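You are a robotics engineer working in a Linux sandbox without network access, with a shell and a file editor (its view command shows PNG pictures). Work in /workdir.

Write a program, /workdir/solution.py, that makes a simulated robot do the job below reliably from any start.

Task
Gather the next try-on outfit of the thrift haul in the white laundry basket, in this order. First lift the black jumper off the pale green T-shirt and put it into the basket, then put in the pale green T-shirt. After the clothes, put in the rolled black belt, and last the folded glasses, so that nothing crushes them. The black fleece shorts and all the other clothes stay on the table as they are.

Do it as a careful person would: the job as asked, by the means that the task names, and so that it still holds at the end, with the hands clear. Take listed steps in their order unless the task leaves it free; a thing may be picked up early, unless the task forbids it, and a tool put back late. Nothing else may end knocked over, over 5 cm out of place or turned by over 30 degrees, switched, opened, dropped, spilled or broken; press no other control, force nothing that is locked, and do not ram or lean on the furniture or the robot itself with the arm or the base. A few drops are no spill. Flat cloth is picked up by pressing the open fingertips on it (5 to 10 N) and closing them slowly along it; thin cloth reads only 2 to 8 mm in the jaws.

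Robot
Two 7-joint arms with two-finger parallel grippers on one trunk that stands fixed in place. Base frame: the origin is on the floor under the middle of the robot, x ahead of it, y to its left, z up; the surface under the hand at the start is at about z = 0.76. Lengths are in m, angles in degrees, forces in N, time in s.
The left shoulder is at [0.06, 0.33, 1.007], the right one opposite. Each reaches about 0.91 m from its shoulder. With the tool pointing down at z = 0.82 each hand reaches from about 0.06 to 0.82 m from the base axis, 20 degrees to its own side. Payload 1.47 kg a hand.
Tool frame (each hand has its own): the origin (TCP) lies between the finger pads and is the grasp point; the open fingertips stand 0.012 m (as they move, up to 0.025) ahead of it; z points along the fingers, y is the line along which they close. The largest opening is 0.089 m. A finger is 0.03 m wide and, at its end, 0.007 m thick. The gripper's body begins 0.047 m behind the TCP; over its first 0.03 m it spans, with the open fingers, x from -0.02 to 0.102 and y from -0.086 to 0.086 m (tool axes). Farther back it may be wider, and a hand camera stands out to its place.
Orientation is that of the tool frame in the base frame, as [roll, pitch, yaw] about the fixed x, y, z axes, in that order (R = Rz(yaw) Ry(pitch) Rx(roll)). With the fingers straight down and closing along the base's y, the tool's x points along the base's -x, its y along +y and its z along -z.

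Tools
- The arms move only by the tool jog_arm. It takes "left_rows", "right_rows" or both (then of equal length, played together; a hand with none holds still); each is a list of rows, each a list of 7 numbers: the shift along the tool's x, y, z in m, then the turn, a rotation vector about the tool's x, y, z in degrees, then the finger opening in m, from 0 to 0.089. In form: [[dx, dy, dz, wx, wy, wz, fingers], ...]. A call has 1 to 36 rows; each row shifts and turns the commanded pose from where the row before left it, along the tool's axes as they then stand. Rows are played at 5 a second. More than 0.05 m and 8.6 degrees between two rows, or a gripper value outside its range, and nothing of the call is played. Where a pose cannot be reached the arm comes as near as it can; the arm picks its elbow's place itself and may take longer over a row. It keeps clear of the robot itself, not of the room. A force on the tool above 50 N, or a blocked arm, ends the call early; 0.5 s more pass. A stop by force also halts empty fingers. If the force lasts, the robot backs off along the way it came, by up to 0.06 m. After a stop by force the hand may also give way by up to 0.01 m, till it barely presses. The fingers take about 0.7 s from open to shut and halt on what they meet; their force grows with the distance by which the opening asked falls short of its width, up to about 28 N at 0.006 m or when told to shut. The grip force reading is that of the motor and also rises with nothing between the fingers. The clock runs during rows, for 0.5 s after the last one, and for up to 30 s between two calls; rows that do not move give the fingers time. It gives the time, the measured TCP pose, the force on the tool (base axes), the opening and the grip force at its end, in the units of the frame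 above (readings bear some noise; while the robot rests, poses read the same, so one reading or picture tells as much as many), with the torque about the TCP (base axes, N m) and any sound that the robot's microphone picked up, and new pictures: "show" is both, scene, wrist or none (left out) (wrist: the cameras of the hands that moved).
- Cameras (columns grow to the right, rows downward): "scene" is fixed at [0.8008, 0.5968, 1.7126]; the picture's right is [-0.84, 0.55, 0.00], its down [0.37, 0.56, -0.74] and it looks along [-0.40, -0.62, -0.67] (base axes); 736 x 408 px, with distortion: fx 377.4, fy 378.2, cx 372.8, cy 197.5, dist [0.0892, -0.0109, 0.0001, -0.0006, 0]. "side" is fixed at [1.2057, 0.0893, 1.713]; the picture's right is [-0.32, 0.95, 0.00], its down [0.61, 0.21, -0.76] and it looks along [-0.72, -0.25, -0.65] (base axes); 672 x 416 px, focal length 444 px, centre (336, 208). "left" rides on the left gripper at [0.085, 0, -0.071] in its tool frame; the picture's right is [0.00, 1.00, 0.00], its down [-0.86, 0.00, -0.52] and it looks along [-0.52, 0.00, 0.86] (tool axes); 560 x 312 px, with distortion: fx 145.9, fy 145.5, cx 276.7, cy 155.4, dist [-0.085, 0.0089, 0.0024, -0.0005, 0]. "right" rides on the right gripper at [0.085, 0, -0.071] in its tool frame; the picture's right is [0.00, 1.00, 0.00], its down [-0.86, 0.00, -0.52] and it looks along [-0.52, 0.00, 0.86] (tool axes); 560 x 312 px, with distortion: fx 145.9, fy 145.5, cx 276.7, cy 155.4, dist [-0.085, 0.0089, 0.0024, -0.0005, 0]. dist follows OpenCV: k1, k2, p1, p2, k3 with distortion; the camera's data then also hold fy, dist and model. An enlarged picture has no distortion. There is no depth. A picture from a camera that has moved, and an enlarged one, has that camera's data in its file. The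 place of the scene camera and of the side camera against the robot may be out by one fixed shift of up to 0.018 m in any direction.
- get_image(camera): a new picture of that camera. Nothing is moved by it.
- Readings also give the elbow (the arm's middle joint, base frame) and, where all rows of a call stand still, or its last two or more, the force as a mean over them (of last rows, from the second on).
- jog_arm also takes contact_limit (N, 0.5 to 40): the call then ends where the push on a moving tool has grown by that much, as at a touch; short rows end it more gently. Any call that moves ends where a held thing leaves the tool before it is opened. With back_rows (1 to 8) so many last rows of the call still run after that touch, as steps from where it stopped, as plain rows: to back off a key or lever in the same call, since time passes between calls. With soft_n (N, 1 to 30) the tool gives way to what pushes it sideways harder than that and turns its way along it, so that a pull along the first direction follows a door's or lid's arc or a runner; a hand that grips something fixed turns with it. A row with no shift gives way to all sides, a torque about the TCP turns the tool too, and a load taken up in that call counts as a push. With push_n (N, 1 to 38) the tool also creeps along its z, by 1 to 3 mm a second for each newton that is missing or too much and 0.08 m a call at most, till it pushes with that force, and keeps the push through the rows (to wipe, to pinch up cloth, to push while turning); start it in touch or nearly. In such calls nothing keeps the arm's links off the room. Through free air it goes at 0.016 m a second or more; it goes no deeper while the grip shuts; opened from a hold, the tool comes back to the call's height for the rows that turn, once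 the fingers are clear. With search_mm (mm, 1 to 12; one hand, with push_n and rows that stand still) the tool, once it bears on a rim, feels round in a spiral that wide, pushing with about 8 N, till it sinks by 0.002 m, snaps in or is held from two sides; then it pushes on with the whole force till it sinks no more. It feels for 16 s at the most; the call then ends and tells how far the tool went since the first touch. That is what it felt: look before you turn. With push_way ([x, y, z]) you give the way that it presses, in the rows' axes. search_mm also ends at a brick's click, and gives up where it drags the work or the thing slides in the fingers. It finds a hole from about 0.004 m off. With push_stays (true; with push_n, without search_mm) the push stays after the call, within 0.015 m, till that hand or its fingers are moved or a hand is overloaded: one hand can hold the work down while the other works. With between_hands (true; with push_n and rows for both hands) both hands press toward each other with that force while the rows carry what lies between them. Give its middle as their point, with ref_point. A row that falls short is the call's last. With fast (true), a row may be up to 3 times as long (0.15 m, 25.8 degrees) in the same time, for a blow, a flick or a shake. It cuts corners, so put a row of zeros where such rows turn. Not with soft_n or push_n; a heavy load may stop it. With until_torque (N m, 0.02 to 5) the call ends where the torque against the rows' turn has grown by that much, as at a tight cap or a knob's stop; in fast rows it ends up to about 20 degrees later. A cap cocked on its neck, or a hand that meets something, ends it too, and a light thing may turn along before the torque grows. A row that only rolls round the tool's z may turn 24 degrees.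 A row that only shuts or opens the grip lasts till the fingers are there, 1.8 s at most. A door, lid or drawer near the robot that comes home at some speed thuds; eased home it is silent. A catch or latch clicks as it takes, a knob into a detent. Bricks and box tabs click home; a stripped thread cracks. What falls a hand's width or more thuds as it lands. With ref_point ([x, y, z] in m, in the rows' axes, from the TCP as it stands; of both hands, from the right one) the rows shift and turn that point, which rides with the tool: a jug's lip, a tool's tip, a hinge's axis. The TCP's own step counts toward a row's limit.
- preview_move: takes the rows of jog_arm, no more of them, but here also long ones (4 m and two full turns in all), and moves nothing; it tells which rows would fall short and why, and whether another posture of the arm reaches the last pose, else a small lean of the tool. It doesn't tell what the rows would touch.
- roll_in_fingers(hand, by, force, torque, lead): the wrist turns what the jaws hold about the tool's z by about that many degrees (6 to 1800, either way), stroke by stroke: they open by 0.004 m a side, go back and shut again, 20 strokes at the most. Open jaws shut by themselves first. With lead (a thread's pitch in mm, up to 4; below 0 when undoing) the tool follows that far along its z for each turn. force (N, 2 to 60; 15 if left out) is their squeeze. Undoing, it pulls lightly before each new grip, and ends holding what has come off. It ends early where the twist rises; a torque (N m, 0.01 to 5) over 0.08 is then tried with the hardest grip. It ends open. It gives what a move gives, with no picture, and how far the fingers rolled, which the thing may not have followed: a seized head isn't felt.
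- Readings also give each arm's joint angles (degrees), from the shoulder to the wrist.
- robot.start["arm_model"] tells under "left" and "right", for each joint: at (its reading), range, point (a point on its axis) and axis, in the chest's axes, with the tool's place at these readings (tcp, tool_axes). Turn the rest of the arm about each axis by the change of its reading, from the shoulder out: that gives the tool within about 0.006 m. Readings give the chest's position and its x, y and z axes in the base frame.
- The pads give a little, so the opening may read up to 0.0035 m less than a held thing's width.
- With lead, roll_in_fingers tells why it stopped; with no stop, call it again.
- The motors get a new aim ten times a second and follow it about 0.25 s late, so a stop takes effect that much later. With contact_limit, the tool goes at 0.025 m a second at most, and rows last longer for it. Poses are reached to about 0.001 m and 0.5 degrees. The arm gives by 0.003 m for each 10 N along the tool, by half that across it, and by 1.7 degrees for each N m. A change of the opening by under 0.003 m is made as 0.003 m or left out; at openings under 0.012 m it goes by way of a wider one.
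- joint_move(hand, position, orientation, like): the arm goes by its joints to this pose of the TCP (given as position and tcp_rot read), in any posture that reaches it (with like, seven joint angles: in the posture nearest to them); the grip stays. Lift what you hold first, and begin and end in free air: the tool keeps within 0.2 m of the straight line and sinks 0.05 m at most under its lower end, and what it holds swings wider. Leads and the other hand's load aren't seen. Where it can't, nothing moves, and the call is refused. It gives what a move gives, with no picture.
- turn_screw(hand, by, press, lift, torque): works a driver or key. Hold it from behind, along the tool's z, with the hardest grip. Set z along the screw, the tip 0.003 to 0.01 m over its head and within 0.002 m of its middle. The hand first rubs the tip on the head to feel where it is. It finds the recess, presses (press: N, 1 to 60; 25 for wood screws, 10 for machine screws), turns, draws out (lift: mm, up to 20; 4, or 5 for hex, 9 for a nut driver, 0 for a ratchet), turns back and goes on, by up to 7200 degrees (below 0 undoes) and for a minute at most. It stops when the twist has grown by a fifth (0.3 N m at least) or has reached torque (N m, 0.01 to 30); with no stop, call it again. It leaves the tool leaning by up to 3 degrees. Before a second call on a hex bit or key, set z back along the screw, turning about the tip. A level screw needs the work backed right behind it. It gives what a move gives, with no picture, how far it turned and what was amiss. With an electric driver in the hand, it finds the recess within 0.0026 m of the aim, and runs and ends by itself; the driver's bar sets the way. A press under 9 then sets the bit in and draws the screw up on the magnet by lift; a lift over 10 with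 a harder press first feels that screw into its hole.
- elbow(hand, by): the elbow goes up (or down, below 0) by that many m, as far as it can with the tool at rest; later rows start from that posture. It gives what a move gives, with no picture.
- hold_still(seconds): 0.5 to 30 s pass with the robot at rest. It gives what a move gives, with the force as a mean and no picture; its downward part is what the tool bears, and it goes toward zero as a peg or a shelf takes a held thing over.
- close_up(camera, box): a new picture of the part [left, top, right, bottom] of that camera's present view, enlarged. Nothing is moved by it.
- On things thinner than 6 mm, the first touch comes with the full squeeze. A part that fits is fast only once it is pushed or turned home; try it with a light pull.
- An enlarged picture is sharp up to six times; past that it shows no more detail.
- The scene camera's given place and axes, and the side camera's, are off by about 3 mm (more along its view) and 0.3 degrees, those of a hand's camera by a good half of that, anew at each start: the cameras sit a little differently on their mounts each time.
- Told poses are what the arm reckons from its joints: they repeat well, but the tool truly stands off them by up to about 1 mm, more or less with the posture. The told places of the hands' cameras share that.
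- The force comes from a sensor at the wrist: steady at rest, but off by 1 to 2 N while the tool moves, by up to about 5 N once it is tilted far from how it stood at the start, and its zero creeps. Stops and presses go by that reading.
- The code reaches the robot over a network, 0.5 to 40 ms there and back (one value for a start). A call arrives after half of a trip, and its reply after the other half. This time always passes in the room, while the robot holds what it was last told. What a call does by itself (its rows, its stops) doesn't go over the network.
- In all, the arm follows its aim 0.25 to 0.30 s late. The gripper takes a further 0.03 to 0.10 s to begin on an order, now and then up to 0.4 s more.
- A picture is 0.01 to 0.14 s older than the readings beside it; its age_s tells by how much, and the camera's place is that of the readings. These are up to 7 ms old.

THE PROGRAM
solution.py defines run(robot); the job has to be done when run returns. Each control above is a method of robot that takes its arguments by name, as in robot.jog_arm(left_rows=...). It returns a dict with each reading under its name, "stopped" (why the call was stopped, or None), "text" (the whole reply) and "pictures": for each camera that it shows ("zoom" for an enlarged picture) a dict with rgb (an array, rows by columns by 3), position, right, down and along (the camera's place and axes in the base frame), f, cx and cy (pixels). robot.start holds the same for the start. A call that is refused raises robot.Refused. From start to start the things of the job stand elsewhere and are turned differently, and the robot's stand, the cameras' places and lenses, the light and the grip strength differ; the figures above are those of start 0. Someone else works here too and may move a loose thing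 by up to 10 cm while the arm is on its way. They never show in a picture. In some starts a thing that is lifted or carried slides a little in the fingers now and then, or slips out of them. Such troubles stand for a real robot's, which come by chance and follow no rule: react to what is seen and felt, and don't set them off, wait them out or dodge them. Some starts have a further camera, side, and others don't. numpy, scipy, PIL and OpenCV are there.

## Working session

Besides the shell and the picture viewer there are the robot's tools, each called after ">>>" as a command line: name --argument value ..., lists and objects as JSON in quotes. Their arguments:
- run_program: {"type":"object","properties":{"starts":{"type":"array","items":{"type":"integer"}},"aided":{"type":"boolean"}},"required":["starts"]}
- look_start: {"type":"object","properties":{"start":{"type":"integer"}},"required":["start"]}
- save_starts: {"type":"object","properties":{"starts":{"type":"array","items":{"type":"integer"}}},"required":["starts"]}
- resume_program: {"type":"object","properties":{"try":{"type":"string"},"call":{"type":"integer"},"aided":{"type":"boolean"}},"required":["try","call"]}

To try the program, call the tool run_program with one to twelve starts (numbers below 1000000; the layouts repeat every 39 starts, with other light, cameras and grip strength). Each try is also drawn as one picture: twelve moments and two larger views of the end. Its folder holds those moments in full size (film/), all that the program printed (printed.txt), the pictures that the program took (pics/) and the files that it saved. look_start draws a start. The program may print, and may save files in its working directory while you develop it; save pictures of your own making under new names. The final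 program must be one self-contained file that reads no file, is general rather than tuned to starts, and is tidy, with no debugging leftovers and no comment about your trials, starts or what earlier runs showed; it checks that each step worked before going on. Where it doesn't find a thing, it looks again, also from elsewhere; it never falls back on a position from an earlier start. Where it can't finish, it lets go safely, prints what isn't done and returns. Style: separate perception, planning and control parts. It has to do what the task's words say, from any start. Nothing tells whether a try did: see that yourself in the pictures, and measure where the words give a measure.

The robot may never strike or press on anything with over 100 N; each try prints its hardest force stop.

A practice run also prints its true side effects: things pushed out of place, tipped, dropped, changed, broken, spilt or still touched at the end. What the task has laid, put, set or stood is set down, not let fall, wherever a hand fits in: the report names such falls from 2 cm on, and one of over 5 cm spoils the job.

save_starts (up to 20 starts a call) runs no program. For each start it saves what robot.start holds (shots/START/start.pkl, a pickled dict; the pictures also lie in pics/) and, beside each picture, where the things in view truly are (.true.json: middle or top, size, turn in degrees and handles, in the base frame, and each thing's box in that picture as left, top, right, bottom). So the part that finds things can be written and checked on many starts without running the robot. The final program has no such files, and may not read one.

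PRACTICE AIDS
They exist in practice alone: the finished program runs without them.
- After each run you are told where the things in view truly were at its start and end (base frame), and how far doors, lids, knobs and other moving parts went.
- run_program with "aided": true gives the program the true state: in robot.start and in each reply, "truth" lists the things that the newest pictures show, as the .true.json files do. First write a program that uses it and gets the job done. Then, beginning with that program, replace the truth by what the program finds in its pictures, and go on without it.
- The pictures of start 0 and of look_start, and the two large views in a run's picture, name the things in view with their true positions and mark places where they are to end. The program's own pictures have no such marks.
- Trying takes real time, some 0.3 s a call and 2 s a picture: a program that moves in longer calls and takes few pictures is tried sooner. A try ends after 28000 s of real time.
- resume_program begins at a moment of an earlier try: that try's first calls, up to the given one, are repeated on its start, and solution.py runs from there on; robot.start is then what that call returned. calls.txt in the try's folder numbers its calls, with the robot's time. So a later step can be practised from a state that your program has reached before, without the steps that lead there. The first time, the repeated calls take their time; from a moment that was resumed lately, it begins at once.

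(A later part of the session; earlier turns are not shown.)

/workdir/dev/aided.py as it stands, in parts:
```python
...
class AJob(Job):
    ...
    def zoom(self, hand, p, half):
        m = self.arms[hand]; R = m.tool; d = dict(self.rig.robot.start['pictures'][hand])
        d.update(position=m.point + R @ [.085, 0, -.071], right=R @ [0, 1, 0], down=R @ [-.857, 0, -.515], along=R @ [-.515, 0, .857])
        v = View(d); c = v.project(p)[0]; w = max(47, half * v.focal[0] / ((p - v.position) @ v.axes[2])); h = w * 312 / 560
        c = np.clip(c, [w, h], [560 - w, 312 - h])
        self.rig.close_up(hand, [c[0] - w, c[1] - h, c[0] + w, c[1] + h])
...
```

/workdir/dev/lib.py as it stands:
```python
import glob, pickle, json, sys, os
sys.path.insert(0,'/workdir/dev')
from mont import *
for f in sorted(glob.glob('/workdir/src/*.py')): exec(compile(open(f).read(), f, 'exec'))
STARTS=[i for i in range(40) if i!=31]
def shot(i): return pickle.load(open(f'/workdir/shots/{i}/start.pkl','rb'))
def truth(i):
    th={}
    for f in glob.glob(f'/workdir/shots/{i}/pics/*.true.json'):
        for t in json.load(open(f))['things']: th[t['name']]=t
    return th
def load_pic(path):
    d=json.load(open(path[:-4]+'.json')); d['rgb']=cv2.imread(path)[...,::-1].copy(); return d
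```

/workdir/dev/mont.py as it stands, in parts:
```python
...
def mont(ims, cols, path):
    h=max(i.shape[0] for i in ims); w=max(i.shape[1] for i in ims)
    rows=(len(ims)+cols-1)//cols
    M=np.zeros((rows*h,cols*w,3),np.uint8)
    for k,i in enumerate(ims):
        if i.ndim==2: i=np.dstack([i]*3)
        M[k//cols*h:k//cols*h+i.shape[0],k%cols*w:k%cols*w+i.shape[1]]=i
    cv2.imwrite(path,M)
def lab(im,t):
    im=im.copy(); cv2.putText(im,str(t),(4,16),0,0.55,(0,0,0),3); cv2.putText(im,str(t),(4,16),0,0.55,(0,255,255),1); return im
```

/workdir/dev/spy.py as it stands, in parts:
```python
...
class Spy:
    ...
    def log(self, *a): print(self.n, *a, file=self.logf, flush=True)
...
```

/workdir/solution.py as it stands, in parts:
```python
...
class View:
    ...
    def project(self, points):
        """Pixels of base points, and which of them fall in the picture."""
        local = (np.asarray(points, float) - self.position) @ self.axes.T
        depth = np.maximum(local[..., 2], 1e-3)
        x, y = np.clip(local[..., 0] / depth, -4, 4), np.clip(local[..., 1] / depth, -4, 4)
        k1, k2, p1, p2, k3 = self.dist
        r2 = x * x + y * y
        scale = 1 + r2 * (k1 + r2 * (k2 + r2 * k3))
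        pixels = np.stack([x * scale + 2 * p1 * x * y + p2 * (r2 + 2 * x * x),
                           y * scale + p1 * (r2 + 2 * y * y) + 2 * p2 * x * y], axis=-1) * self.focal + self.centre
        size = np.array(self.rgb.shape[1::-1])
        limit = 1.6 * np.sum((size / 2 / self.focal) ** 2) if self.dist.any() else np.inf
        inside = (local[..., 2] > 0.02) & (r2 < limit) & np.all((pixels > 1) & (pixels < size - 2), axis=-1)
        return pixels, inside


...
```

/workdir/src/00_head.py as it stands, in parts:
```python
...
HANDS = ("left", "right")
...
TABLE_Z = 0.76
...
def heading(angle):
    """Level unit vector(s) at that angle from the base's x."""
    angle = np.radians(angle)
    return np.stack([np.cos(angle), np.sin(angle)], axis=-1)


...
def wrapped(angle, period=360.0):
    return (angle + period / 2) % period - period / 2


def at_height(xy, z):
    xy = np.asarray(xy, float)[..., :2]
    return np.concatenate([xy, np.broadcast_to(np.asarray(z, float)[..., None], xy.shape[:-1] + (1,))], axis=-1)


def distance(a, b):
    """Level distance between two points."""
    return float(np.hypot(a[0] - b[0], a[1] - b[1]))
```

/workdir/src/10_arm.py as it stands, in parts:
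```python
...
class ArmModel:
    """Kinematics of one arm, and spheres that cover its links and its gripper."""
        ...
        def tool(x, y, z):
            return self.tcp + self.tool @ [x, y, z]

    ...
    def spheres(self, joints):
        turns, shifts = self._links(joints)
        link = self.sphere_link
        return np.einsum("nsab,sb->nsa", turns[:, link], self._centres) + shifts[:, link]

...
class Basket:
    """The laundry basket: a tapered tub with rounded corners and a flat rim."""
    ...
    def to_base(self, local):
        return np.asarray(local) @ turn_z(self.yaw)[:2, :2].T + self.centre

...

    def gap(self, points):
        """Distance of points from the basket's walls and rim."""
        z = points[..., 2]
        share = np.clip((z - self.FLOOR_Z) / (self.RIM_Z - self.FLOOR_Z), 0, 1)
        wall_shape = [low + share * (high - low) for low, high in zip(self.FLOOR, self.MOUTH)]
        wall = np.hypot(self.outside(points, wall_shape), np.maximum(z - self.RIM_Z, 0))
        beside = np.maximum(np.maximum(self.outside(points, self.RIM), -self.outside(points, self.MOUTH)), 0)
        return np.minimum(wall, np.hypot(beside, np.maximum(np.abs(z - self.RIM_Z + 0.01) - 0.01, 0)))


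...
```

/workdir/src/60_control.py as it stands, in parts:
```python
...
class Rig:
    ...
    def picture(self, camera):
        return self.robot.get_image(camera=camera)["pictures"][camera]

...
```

View /workdir/out/a.png

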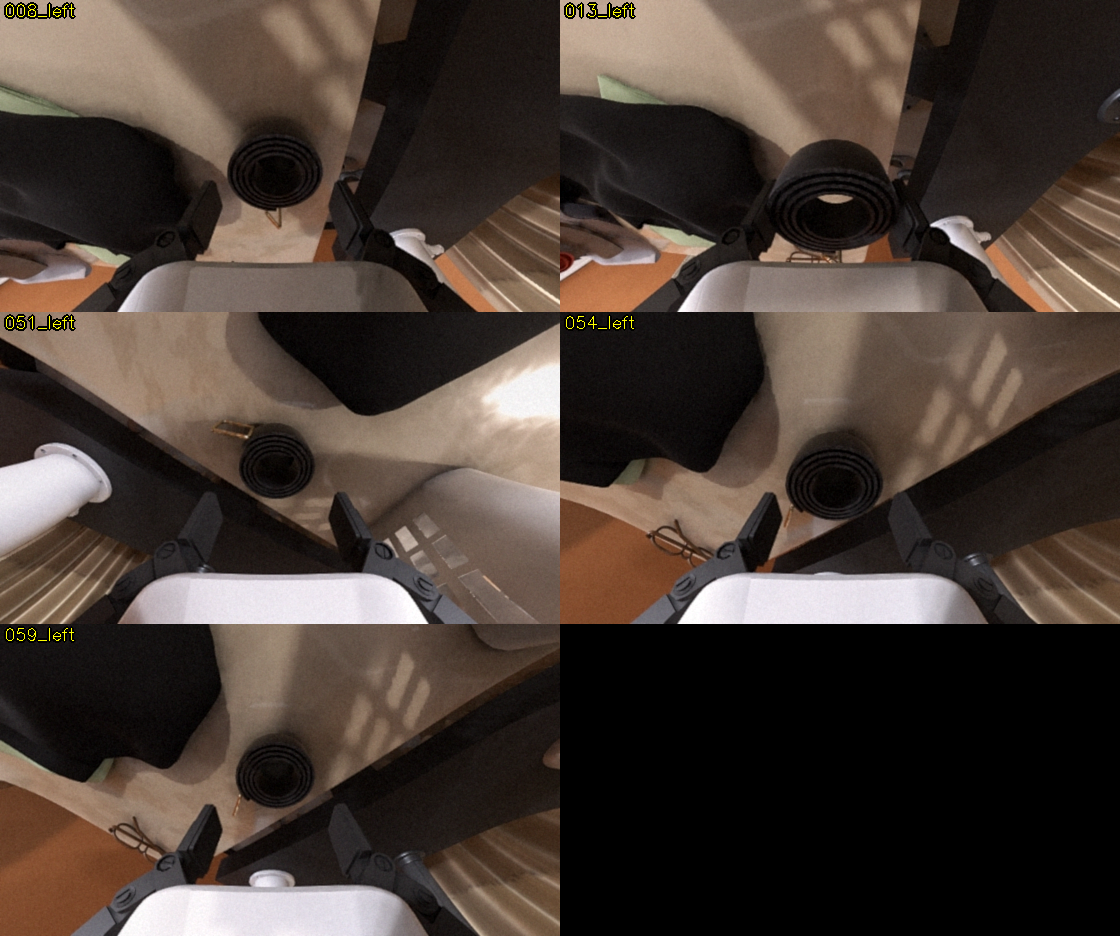

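```bash
cd /workdir
cat > /tmp/t.py <<'EOF'
import sys; sys.path.insert(0,'/workdir/dev')
from lib import *
A=[];ims=[]
for i in STARTS:
    T=truth(i); s=shot(i)
    g=lambda n: T[n]['centre'][:2] if n in T else [np.nan]*2
    A.append(g('black jumper')+g('rolled belt')+g('folded glasses')+g('laundry basket')+s['left_position']+s['right_position']+s['left_tcp_rot']+s['right_tcp_rot'])
A=np.array(A); np.set_printoptions(precision=2,suppress=True,linewidth=200)
print(np.nanmin(A,0)); print(np.nanmax(A,0))
print('rel belt',np.nanmin(A[:,2:4]-A[:,:2],0),np.nanmax(A[:,2:4]-A[:,:2],0),'rel gl',np.nanmin(A[:,4:6]-A[:,:2],0),np.nanmax(A[:,4:6]-A[:,:2],0),'basket',np.nanmin(A[:,6:8]-A[:,:2],0),np.nanmax(A[:,6:8]-A[:,:2],0))
for i in STARTS[1:37:3]:
    ims.append(lab(shot(i)['pictures']['left']['rgb'][::-1,::-1,::-1].copy(),str(i)))
mont(ims,3,'out/a.png')
print({k:(v if k!='rgb' else v.shape) for k,v in shot(3)['pictures']['left'].items()})
EOF
python /tmp/t.py; nproc; cat dev/mont.py
```

```text
[   0.61   -0.08    0.24   -0.16    0.24    0.16    0.37   -0.68    0.22    0.06    1.22    0.24   -0.23    1.22 -180.     -0.1  -180.   -180.     -0.2  -180.  ]
[  0.81   0.22   0.47   0.32   0.53   0.51   0.74  -0.21   0.39   0.43   1.33   0.39   0.     1.34 180.     0.1  180.   180.     0.1  180.  ]
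rel belt [-0.37 -0.21] [-0.24  0.1 ] rel gl [-0.38  0.04] [-0.09  0.3 ] basket [-0.24 -0.65] [-0.01 -0.42]
{'position': array([0.26, 0.19, 1.29]), 'right': array([0.01, 1.  , 0.  ]), 'down': array([ 0.86, -0.01,  0.52]), 'along': array([ 0.52, -0.  , -0.86]), 'f': 145.9, 'cx': 276.7, 'cy': 155.4, 'fy': 145.5, 'dist': array([-0.09,  0.01,  0.  , -0.  ,  0.  ]), 'model': 'radial', 'age_s': 0.024, 'rgb': (312, 560, 3)}
2
import sys, cv2, numpy as np, os
def mont(ims, cols, path):
    h=max(i.shape[0] for i in ims); w=max(i.shape[1] for i in ims)
    rows=(len(ims)+cols-1)//cols
    M=np.zeros((rows*h,cols*w,3),np.uint8)
    for k,i in enumerate(ims):
        if i.ndim==2: i=np.dstack([i]*3)
        M[k//cols*h:k//cols*h+i.shape[0],k%cols*w:k%cols*w+i.shape[1]]=i
    cv2.imwrite(path,M)
def lab(im,t):
    im=im.copy(); cv2.putText(im,str(t),(4,16),0,0.55,(0,0,0),3); cv2.putText(im,str(t),(4,16),0,0.55,(0,255,255),1); return im
```

View /workdir/out/a.png

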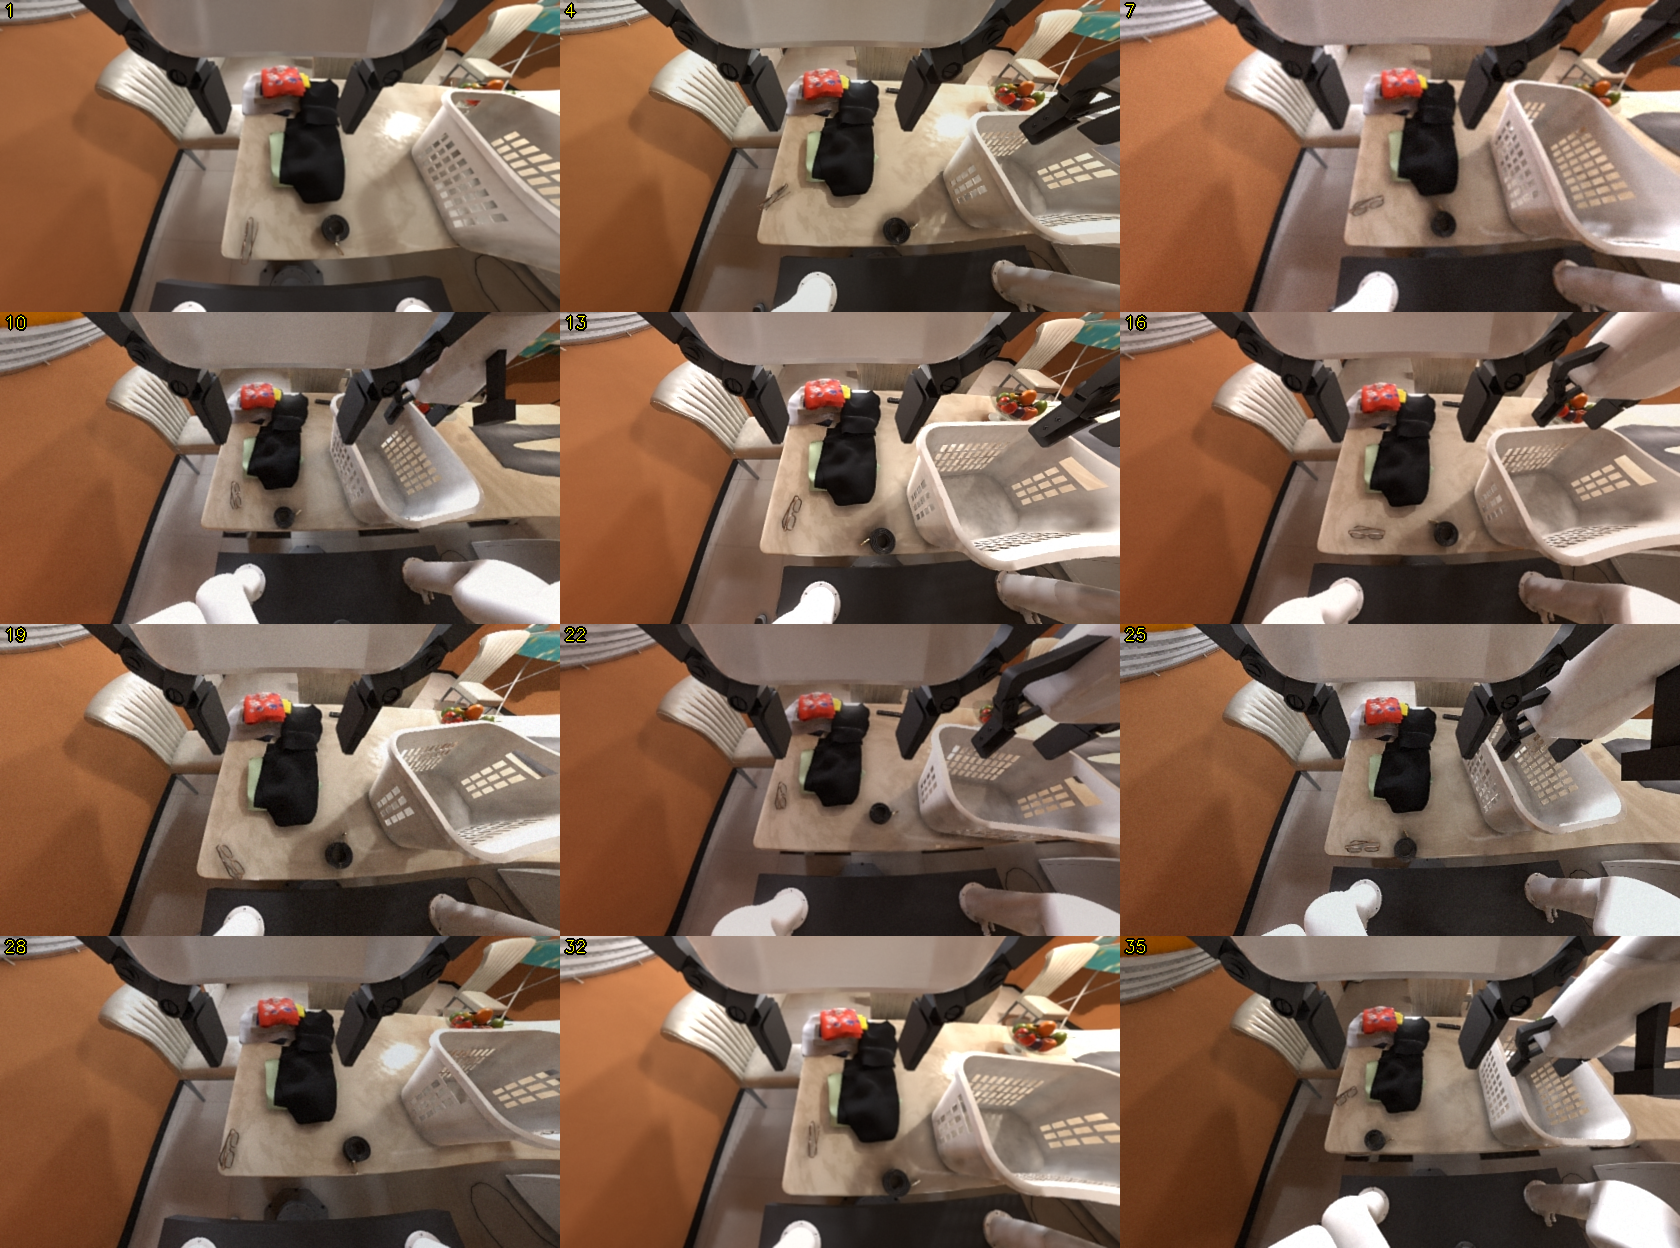

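```bash
cd /workdir && cat > /tmp/t.py <<'EOF'
import sys; sys.path.insert(0,'/workdir/dev')
from lib import *
fs=['runs/007_start0/pics/063_zoom.png','runs/007_start0/pics/108_zoom.png','runs/007_start22/pics/063_zoom.png','runs/007_start22/pics/109_zoom.png','runs/007_start22/pics/131_zoom.png']
for s in (17,38):
    z=sorted(glob.glob(f'runs/007_start{s}/pics/*zoom.png')); fs+= [z[2],z[6]]
ims=[lab(cv2.imread(f),f[9:]) for f in fs]
mont(ims,3,'out/a.png')
EOF
python /tmp/t.py
```

```text
(no output)
```

View /workdir/out/a.png

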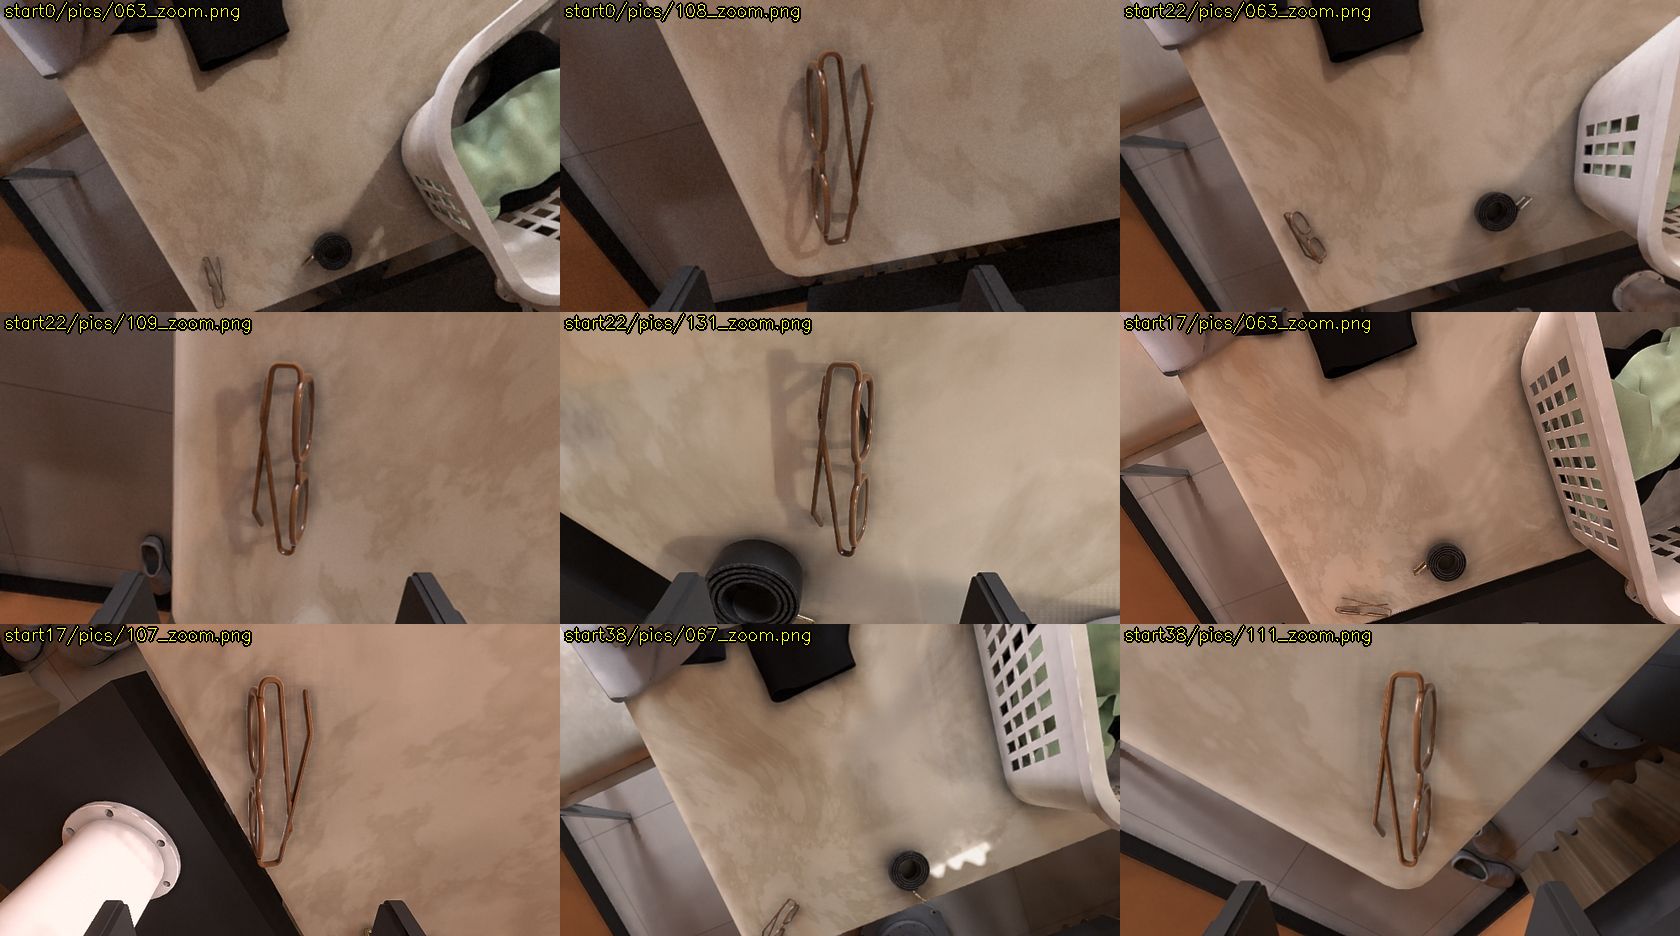

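```bash
cd /workdir && cat > src/20_view.py <<'EOF'


# ---------------------------------------------------------------------------
# Perception
# ---------------------------------------------------------------------------

class View:
    """One picture with its camera, and the part of it that the robot itself leaves free."""

    def __init__(self, picture, on_hand=True):
        self.rgb = np.asarray(picture["rgb"], np.float32)
        self.on_hand = on_hand
        self.position = np.array(picture["position"], float)
        self.axes = np.array([picture["right"], picture["down"], picture["along"]], float)
        self.focal = np.array([picture["f"], picture.get("fy", picture["f"])], float)
        self.centre = np.array([picture["cx"], picture["cy"]], float)
        self.dist = np.array(picture.get("dist", np.zeros(5)), float)
        self.size = np.array(self.rgb.shape[1::-1])
        self.free = np.ones(self.rgb.shape[:2], np.uint8)

    def depth(self, points):
        return (np.asarray(points, float) - self.position) @ self.axes[2]

    def project(self, points):
        """Pixels of base points, and which of them fall in the picture."""
        local = (np.asarray(points, float) - self.position) @ self.axes.T
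        depth = np.maximum(local[..., 2], 1e-3)
        x, y = np.clip(local[..., 0] / depth, -4, 4), np.clip(local[..., 1] / depth, -4, 4)
        k1, k2, p1, p2, k3 = self.dist
        r2 = x * x + y * y
        scale = 1 + r2 * (k1 + r2 * (k2 + r2 * k3))
        pixels = np.stack([x * scale + 2 * p1 * x * y + p2 * (r2 + 2 * x * x),
                           y * scale + p1 * (r2 + 2 * y * y) + 2 * p2 * x * y], axis=-1) * self.focal + self.centre
        inside = (local[..., 2] > 0.02) & np.all((pixels > 1) & (pixels < self.size - 2), axis=-1)
        return pixels, inside

    def hide(self, body):
        """Marks the pixels that a convex body covers, given points on its outline."""
        body = body[self.depth(body) > 0.01]
        if len(body) > 2:
            pixels = np.clip(self.project(body)[0], -5000, 5000).astype(np.int32)
            cv2.fillConvexPoly(self.free, cv2.convexHull(pixels), 0)

    def hide_spheres(self, centres, radii):
        rays = centres - self.position
        rays /= np.linalg.norm(rays, axis=1, keepdims=True)
        first = np.cross(rays, self.axes[1] + 0.1 * self.axes[0])
        first /= np.linalg.norm(first, axis=1, keepdims=True)
        rings = heading(np.arange(0, 360, 36)) @ np.stack([first, np.cross(rays, first)], axis=1)
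        for outline in centres[:, None] + radii[:, None, None] * rings:
            self.hide(outline)

    def hide_gripper(self, tcp, tool, opening):
        """Marks the body and the fingers of the gripper that this camera rides on."""
        half = opening / 2
        boxes = [((-0.03, 0.034), (-0.041, 0.041), (-0.10, -0.047))]
        for side in (-1, 1):
            boxes.append(((-0.018, 0.018), (side * (half - 0.002), side * (half + 0.012)), (-0.03, 0.030 - 0.3 * half)))
            boxes.append(((-0.018, 0.020), (side * 0.6 * half, side * (half + 0.022)), (-0.08, -0.018)))
        for box in boxes:
            self.hide(tcp + np.array(list(itertools.product(*box))) @ tool.T)

    def sample(self, points):
        """Colours at a grid of base points, and where they can be trusted."""
        pixels, inside = self.project(points)
        pixels = pixels.astype(np.float32)
        free = cv2.remap(self.free, pixels, None, cv2.INTER_NEAREST)
        return cv2.remap(self.rgb, pixels, None, cv2.INTER_LINEAR, borderMode=cv2.BORDER_REPLICATE), inside & (free > 0)


def disc(radius):
    """A round kernel; its radius is in cells."""
    span = np.arange(-int(radius), int(radius) + 1)
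    return (np.hypot(span[:, None], span) <= radius).astype(np.uint8)


class Map:
    """What views show on a level plane, as a grid whose rows run along x and whose columns run along y."""

    def __init__(self, views, centre, half, z, pitch):
        steps = np.arange(-int(half / pitch), int(half / pitch) + 1) * pitch
        self.pitch = pitch
        self.xy = np.stack(np.meshgrid(steps + centre[0], steps + centre[1], indexing="ij"), axis=-1)
        self.rgb, self.seen = views[0].sample(at_height(self.xy, z))
        for view in views[1:]:
            rgb, seen = view.sample(at_height(self.xy, z))
            self.rgb[seen] = rgb[seen]
            self.seen |= seen

    def smooth(self, image, length):
        return cv2.GaussianBlur(np.asarray(image, np.float32), (0, 0), length / self.pitch)

    def logs(self, blur):
        """Logarithms of red, green and blue: in them, light and colour cast are plain offsets."""
        return np.moveaxis(np.log(self.smooth(self.rgb, blur) + 6.0), -1, 0)

    def inset(self, mask):
        """How far each cell lies within a mask."""
        return cv2.distanceTransform(np.asarray(mask, np.uint8), cv2.DIST_L2, 5) * self.pitch

    def opened(self, mask, radius):
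        return cv2.morphologyEx(mask.astype(np.uint8), cv2.MORPH_OPEN, disc(radius / self.pitch)) > 0

    def closed(self, mask, radius):
        return cv2.morphologyEx(mask.astype(np.uint8), cv2.MORPH_CLOSE, disc(radius / self.pitch)) > 0

    def area(self, mask):
        return float(np.count_nonzero(mask)) * self.pitch ** 2

    def patches(self, mask, least):
        """The connected parts of a mask with at least that area, the largest first."""
        labels, count = ndimage.label(mask)
        sizes = np.bincount(labels.ravel(), minlength=count + 1)[1:] * self.pitch ** 2
        return [labels == i + 1 for i in np.argsort(-sizes) if sizes[i] >= least]

    def at(self, image, xy):
        """Values of an image on this grid at base points."""
        cells = np.moveaxis((np.asarray(xy, float) - self.xy[0, 0]) / self.pitch, -1, 0)
        return ndimage.map_coordinates(np.asarray(image, np.float32), cells.reshape(2, -1), order=1).reshape(cells.shape[1:])

    def mean(self, image, kernel):
        """The mean of an image's seen cells under a kernel, and the share of the kernel that is seen."""
        kernel = kernel.astype(np.float32) / kernel.sum()
        share = cv2.filter2D(self.seen.astype(np.float32), -1, kernel, borderType=cv2.BORDER_CONSTANT)
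        total = cv2.filter2D((image * self.seen).astype(np.float32), -1, kernel, borderType=cv2.BORDER_CONSTANT)
        return total / np.maximum(share, 0.02), share

    def offsets(self, half):
        """Base offsets of the cells of a square kernel."""
        steps = np.arange(-int(half / self.pitch), int(half / self.pitch) + 1) * self.pitch
        return np.stack(np.meshgrid(steps, steps, indexing="ij"), axis=-1)

    def peak(self, score):
        cell = np.unravel_index(np.argmax(score), score.shape)
        return self.xy[cell], float(score[cell])
EOF
cat > src/25_basket.py <<'EOF'


# -- the basket ---------------------------------------------------------------

def edge_field(chart, blur):
    """Edges as vectors of their doubled bearing, no longer than 1, so that light and dark sides count alike."""
    logs = chart.logs(blur)
    along_x, along_y = (gradient / chart.pitch for gradient in np.gradient(logs, axis=(1, 2)))
    field = np.stack([(along_x ** 2 - along_y ** 2).mean(0), (2 * along_x * along_y).mean(0)])
    return field / (np.hypot(*field) + 5.0 ** 2) * (chart.inset(chart.seen) > 3 * blur)


def rim_points(basket):
    """Points along both edges of the rim, with the doubled bearings of their normals."""
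    points, normals = (np.concatenate(part) for part in zip(basket.outline(Basket.RIM), basket.outline(Basket.MOUTH)))
    return points, heading(2 * normals).T


def search_basket(views, near, span):
    """The poses within span of a place at which the rim lies best on the edges of all views."""
    charts = [Map([view], near, span + 0.36, Basket.RIM_Z, 0.005) for view in views]
    chart = charts[0]
    field = sum(np.array([each.smooth(part, 0.004 if view.on_hand else 0.008) for part in edge_field(each, 0.004)])
                for view, each in zip(views, charts))
    allowed = np.abs(chart.xy - near[:2]).max(axis=-1) <= span
    middle, found = int(0.35 / chart.pitch), []
    for yaw in np.arange(0.0, 180.0, 3.0):
        points, normals = rim_points(Basket(np.zeros(2), yaw))
        cells = tuple(np.round(points / chart.pitch).astype(int).T + middle)
        score = 0.0
        for part, weights in zip(field, normals):
            kernel = np.zeros((2 * middle + 1,) * 2, np.float32)
            np.add.at(kernel, cells, weights)
            score = score + cv2.filter2D(part, -1, kernel, borderType=cv2.BORDER_CONSTANT)
        centre, value = chart.peak(np.where(allowed, score, -np.inf))
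        found.append((value, Basket(centre, yaw)))
    return [basket for _, basket in sorted(found, key=lambda each: -each[0])[:4]]


def find_basket(views, near, span):
    """The basket, and how well its rim fits from 0 to 1; the last fit uses the hands' cameras, which are exact."""
    guesses = search_basket(views, near, span)
    charts = [Map([view], guesses[0].centre, 0.45, Basket.RIM_Z, 0.003) for view in views if view.on_hand]
    fields = [edge_field(chart, 0.003) for chart in charts]
    field = np.array([charts[0].smooth(part, 0.002) for part in sum(fields)])

    def misfit(pose):
        points, normals = rim_points(Basket(pose[:2], pose[2]))
        return -np.mean(sum(charts[0].at(part, points) * weights for part, weights in zip(field, normals)))

    simplex = np.vstack([np.zeros(3), np.diag([0.008, 0.008, 2.0])])
    best = min((optimize.minimize(misfit, pose, method="Nelder-Mead",
                                  options={"initial_simplex": pose + simplex, "xatol": 1e-3, "fatol": 1e-3})
                for pose in np.array([[*guess.centre, guess.yaw] for guess in guesses])), key=lambda fit: fit.fun)
    basket = Basket(best.x[:2], float(best.x[2]))
    seen = sum(chart.at(chart.seen, rim_points(basket)[0]).mean() for chart in charts)
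    return basket, float(-best.fun / max(seen, 0.7))
EOF
python - <<'EOF'
import re
p='/workdir/src/10_arm.py'; s=open(p).read()
s=s.replace('''    def gap(self, points):
        """Distance of points from the basket's walls''','''    def outline(self, shape):
        """Points round such a rectangle, about 0.01 m apart, with the bearings of their outward normals."""
        half_length, half_width, radius = shape
        corners = np.array([[1, 1], [-1, 1], [-1, -1], [1, -1]]) * [half_length - radius, half_width - radius]
        centres, normals = [], []
        for i, corner in enumerate(corners):
            straight = np.linspace(corner, corners[(i + 1) % 4], 19 if i % 2 else 38, endpoint=False)
            centres += [corner] * 14 + list(straight)
            normals += list(np.linspace(90 * i, 90 * i + 90, 14, endpoint=False)) + [90 * i + 90] * len(straight)
        return self.to_base(np.array(centres) + radius * heading(normals)), np.array(normals) + self.yaw

    def gap(self, points):
        """Distance of points from the basket's walls''')
open(p,'w').write(s)
EOF
cat >> dev/lib.py <<'EOF'
def mkview(pic, cam, rd, models):
    v=View(pic, cam in HANDS)
    for h in HANDS:
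        m=models[h]; c=m.spheres(np.array(rd[h+'_joint angles']))[0]; k=(m.sphere_link<(5 if h==cam else 9))
        v.hide_spheres(c[k], m.sphere_radius[k]+0.008)
        if h==cam: v.hide_gripper(np.array(rd[h+'_position']), Rotation.from_euler('xyz',rd[h+'_tcp_rot'],degrees=True).as_matrix(), rd[h+'_opening'])
    return v
def start_views(i):
    s=shot(i); models={h:ArmModel(h,s) for h in HANDS}
    return {c:mkview(p,c,s,models) for c,p in s['pictures'].items()}
def u8(a): return np.clip(a,0,255).astype('u1')
def show_map(ch, img=None):
    im=u8(ch.rgb[...,::-1]*(0.4+0.6*ch.seen[...,None])) if img is None else u8(img)
    return np.ascontiguousarray(im[::-1,::-1])
def cell(ch,p): n=ch.xy.shape[0]-1; c=(np.asarray(p)[:2]-ch.xy[0,0])/ch.pitch; return (int(round(n-c[1])),int(round(n-c[0])))
EOF
cat > /tmp/t.py <<'EOF'
import sys,time; sys.path.insert(0,'/workdir/dev')
from lib import *
ims=[]
for i in STARTS:
    V=start_views(i); b=truth(i)['laundry basket']; t=time.time()
    B,q=find_basket([V[c] for c in ('left','right','scene')],np.array([.55,-.3]),.5)
    print(i,'%.3f %.1f q %.2f t %.1f'%(distance(B.centre,b['centre']),wrapped(B.yaw-b['yaw'],180),q,time.time()-t),end=' | ')
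    if i in (7,25):
        for c in ('left','right','scene'):
            v=V[c]; im=u8(v.rgb[...,::-1]); im[v.free==0,0]=255
            for p in v.project(at_height(rim_points(B)[0],B.RIM_Z))[0]: cv2.circle(im,(int(p[0]),int(p[1])),0,(0,0,255))
            ims.append(cv2.resize(im,(560,312)))
mont(ims,3,'out/a.png')
EOF
python /tmp/t.py
```

```text
0 0.003 -0.1 q 0.76 t 0.7 | 1 0.008 1.3 q 0.74 t 0.7 | 2 0.004 0.4 q 0.74 t 0.7 | 3 0.007 0.4 q 0.66 t 0.7 | 4 0.007 -0.2 q 0.76 t 0.7 | 5 0.006 -0.7 q 0.72 t 0.7 | 6 0.001 0.0 q 0.77 t 0.7 | 7 0.002 -0.2 q 0.65 t 0.7 | 8 0.005 -0.8 q 0.70 t 0.7 | 9 0.002 -0.4 q 0.68 t 0.7 | 10 0.005 0.3 q 0.72 t 0.7 | 11 0.005 0.9 q 0.67 t 0.7 | 12 0.004 0.3 q 0.73 t 0.7 | 13 0.001 0.2 q 0.73 t 0.7 | 14 0.004 -0.5 q 0.75 t 0.7 | 15 0.006 1.1 q 0.71 t 0.7 | 16 0.003 -0.7 q 0.69 t 0.7 | 17 0.005 -0.6 q 0.64 t 0.7 | 18 0.004 -0.3 q 0.74 t 0.7 | 19 0.001 -0.1 q 0.73 t 0.7 | 20 0.006 0.1 q 0.72 t 0.7 | 21 0.005 0.6 q 0.71 t 0.7 | 22 0.004 -0.3 q 0.69 t 0.7 | 23 0.004 -0.4 q 0.74 t 0.7 | 24 0.004 -0.0 q 0.78 t 0.7 | 25 0.007 -0.3 q 0.69 t 0.7 | 26 0.006 -0.4 q 0.58 t 0.7 | 27 0.006 0.5 q 0.73 t 0.7 | 28 0.002 -0.4 q 0.68 t 0.7 | 29 0.005 0.4 q 0.69 t 0.7 | 30 0.004 -0.8 q 0.78 t 0.6 | 32 0.004 -0.8 q 0.78 t 0.7 | 33 0.004 -1.2 q 0.65 t 0.7 | 34 0.007 -0.0 q 0.71 t 0.7 | 35 0.009 1.9 q 0.63 t 0.7 | 36 0.004 0.1 q 0.72 t 0.7 | 37 0.000 1.0 q 0.69 t 0.7 | 38 0.006 -0.5 q 0.68 t 0.7 | 39 0.004 -0.1 q 0.75 t 0.7 | 
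```

View /workdir/out/a.png

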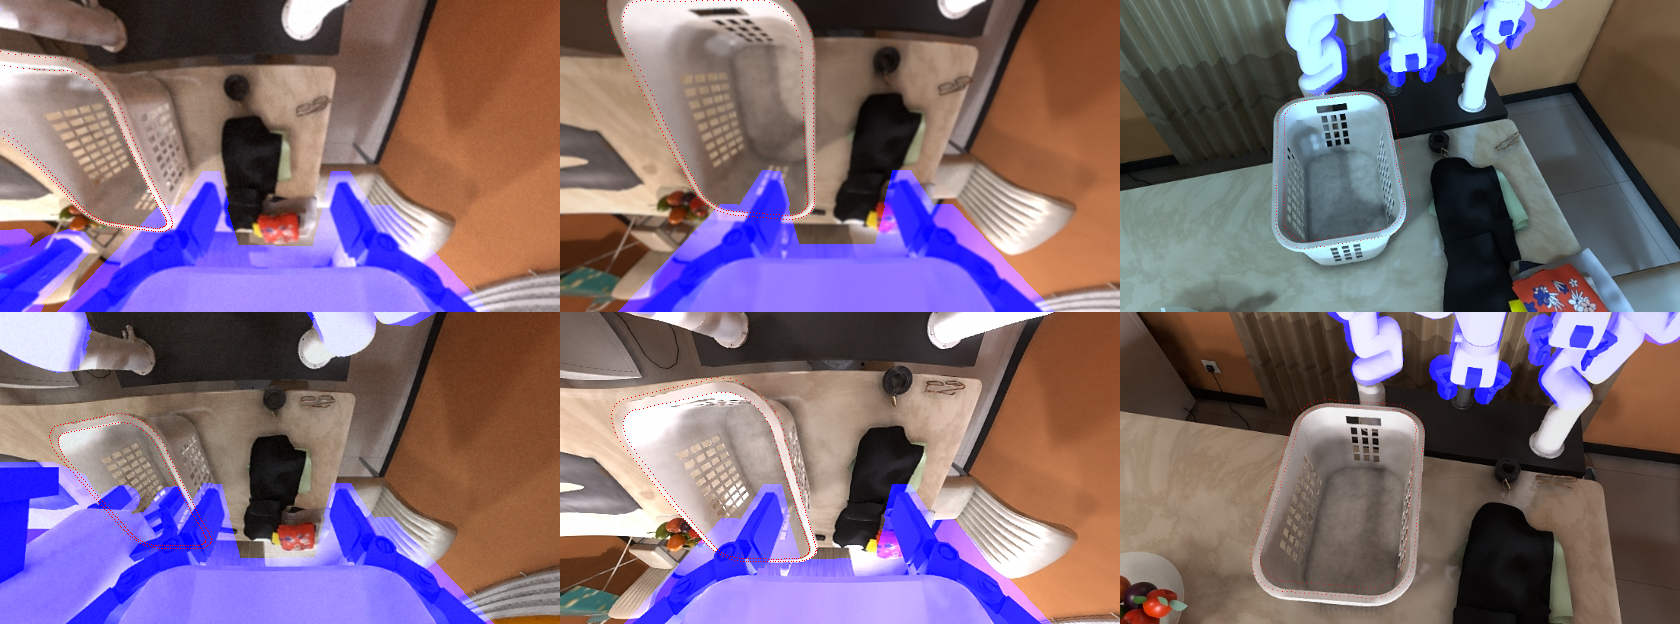

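```bash
cd /workdir && cat > /tmp/t.py <<'EOF'
import sys,time; sys.path.insert(0,'/workdir/dev')
from lib import *
def ref(v):
    ch=Map([v],(.58,-.08),.36,TABLE_Z,.008); L=ch.logs(.004)[:,ch.seen]; b=L.mean(0); k=b>np.percentile(b,45)
    l=L[:,k]; m=np.median(l.mean(0)); return np.median(l-l.mean(0),axis=1)+m
ims=[]
for i in STARTS:
    V=start_views(i); T=truth(i); c=np.array(T['black jumper']['centre'][:2]); out=[]
    for cam in ('left','right'):
        v=V[cam]; r=ref(v); ch=Map([v],c,.4,.78,.004); L=ch.logs(.003)-r[:,None,None]
        u=L[1]-L[0]; w=L[1]-L[2]; b=L.mean(0)
        d=ch.xy-c
        g=(abs(d[...,0]+.05)<.06)&(abs(d[...,1]-.15)<.04)&ch.seen&(b>-.8)
        k=g&(u>=np.percentile(u[g],75)) if g.any() else g
        j=(abs(d[...,0])<.15)&(abs(d[...,1])<.06)&ch.seen
        out.append('%.2f %.2f %.2f J %.1f %.1f'%(np.median(u[k]),np.median(w[k]),np.median(b[k]),np.median(b[j]),np.percentile(b[j],99)) if k.any() else '-')
        if i in (1,10,22,25) and cam=='left':
            ims+=[show_map(ch),show_map(ch,128+u*500),show_map(ch,128+w*300),show_map(ch,200+b*90)]
    if i%2: print(i,' | '.join(out))
mont(ims,8,'out/a.png')
EOF
python /tmp/t.py 2>&1 | grep -v Warn
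```

```text
1 0.17 0.05 0.04 J -1.7 -1.3 | 0.18 0.06 -0.05 J -1.7 -1.4
3 0.16 0.09 -0.00 J -1.7 -1.4 | 0.16 0.09 0.00 J -1.7 -1.4
5 0.14 0.06 0.02 J -1.6 -1.3 | 0.14 0.09 -0.04 J -1.7 -1.4
7 0.17 0.09 0.02 J -1.7 -1.3 | 0.15 0.11 0.10 J -1.6 -1.2
9 0.16 0.04 0.09 J -1.5 -1.2 | 0.14 0.08 0.08 J -1.5 -1.2
11 0.14 0.09 0.00 J -1.7 -1.3 | 0.17 0.08 0.03 J -1.7 -1.3
13 0.14 0.09 0.08 J -1.6 -1.2 | 0.14 0.12 0.04 J -1.6 -1.2
15 0.14 0.10 -0.03 J -1.7 -1.4 | 0.17 0.08 0.02 J -1.7 -1.3
17 0.18 0.06 0.08 J -1.6 -1.2 | 0.15 0.09 0.10 J -1.7 -1.2
19 0.16 0.06 0.03 J -1.6 -1.4 | 0.15 0.09 -0.03 J -1.7 -1.5
21 0.12 0.09 -0.17 J -1.8 -1.5 | 0.13 0.11 0.04 J -1.6 -1.3
23 0.15 0.07 0.00 J -1.7 -1.4 | 0.15 0.11 0.07 J -1.7 -1.4
25 0.17 0.07 0.08 J -1.6 -1.2 | 0.15 0.08 0.05 J -1.6 -1.2
27 0.15 0.08 0.11 J -1.6 -1.2 | 0.14 0.12 0.07 J -1.6 -1.3
29 0.16 0.09 0.00 J -1.7 -1.4 | 0.17 0.09 0.01 J -1.7 -1.3
33 0.17 0.08 0.13 J -1.6 -1.3 | 0.17 0.11 0.07 J -1.7 -1.5
35 0.13 0.11 -0.11 J -1.8 -1.4 | 0.15 0.10 -0.07 J -1.8 -1.3
37 0.17 0.05 -0.02 J -1.7 -1.3 | 0.17 0.05 -0.04 J -1.7 -1.4
39 0.14 0.08 0.06 J -1.6 -1.2 | 0.13 0.11 0.08 J -1.6 -1.3
```

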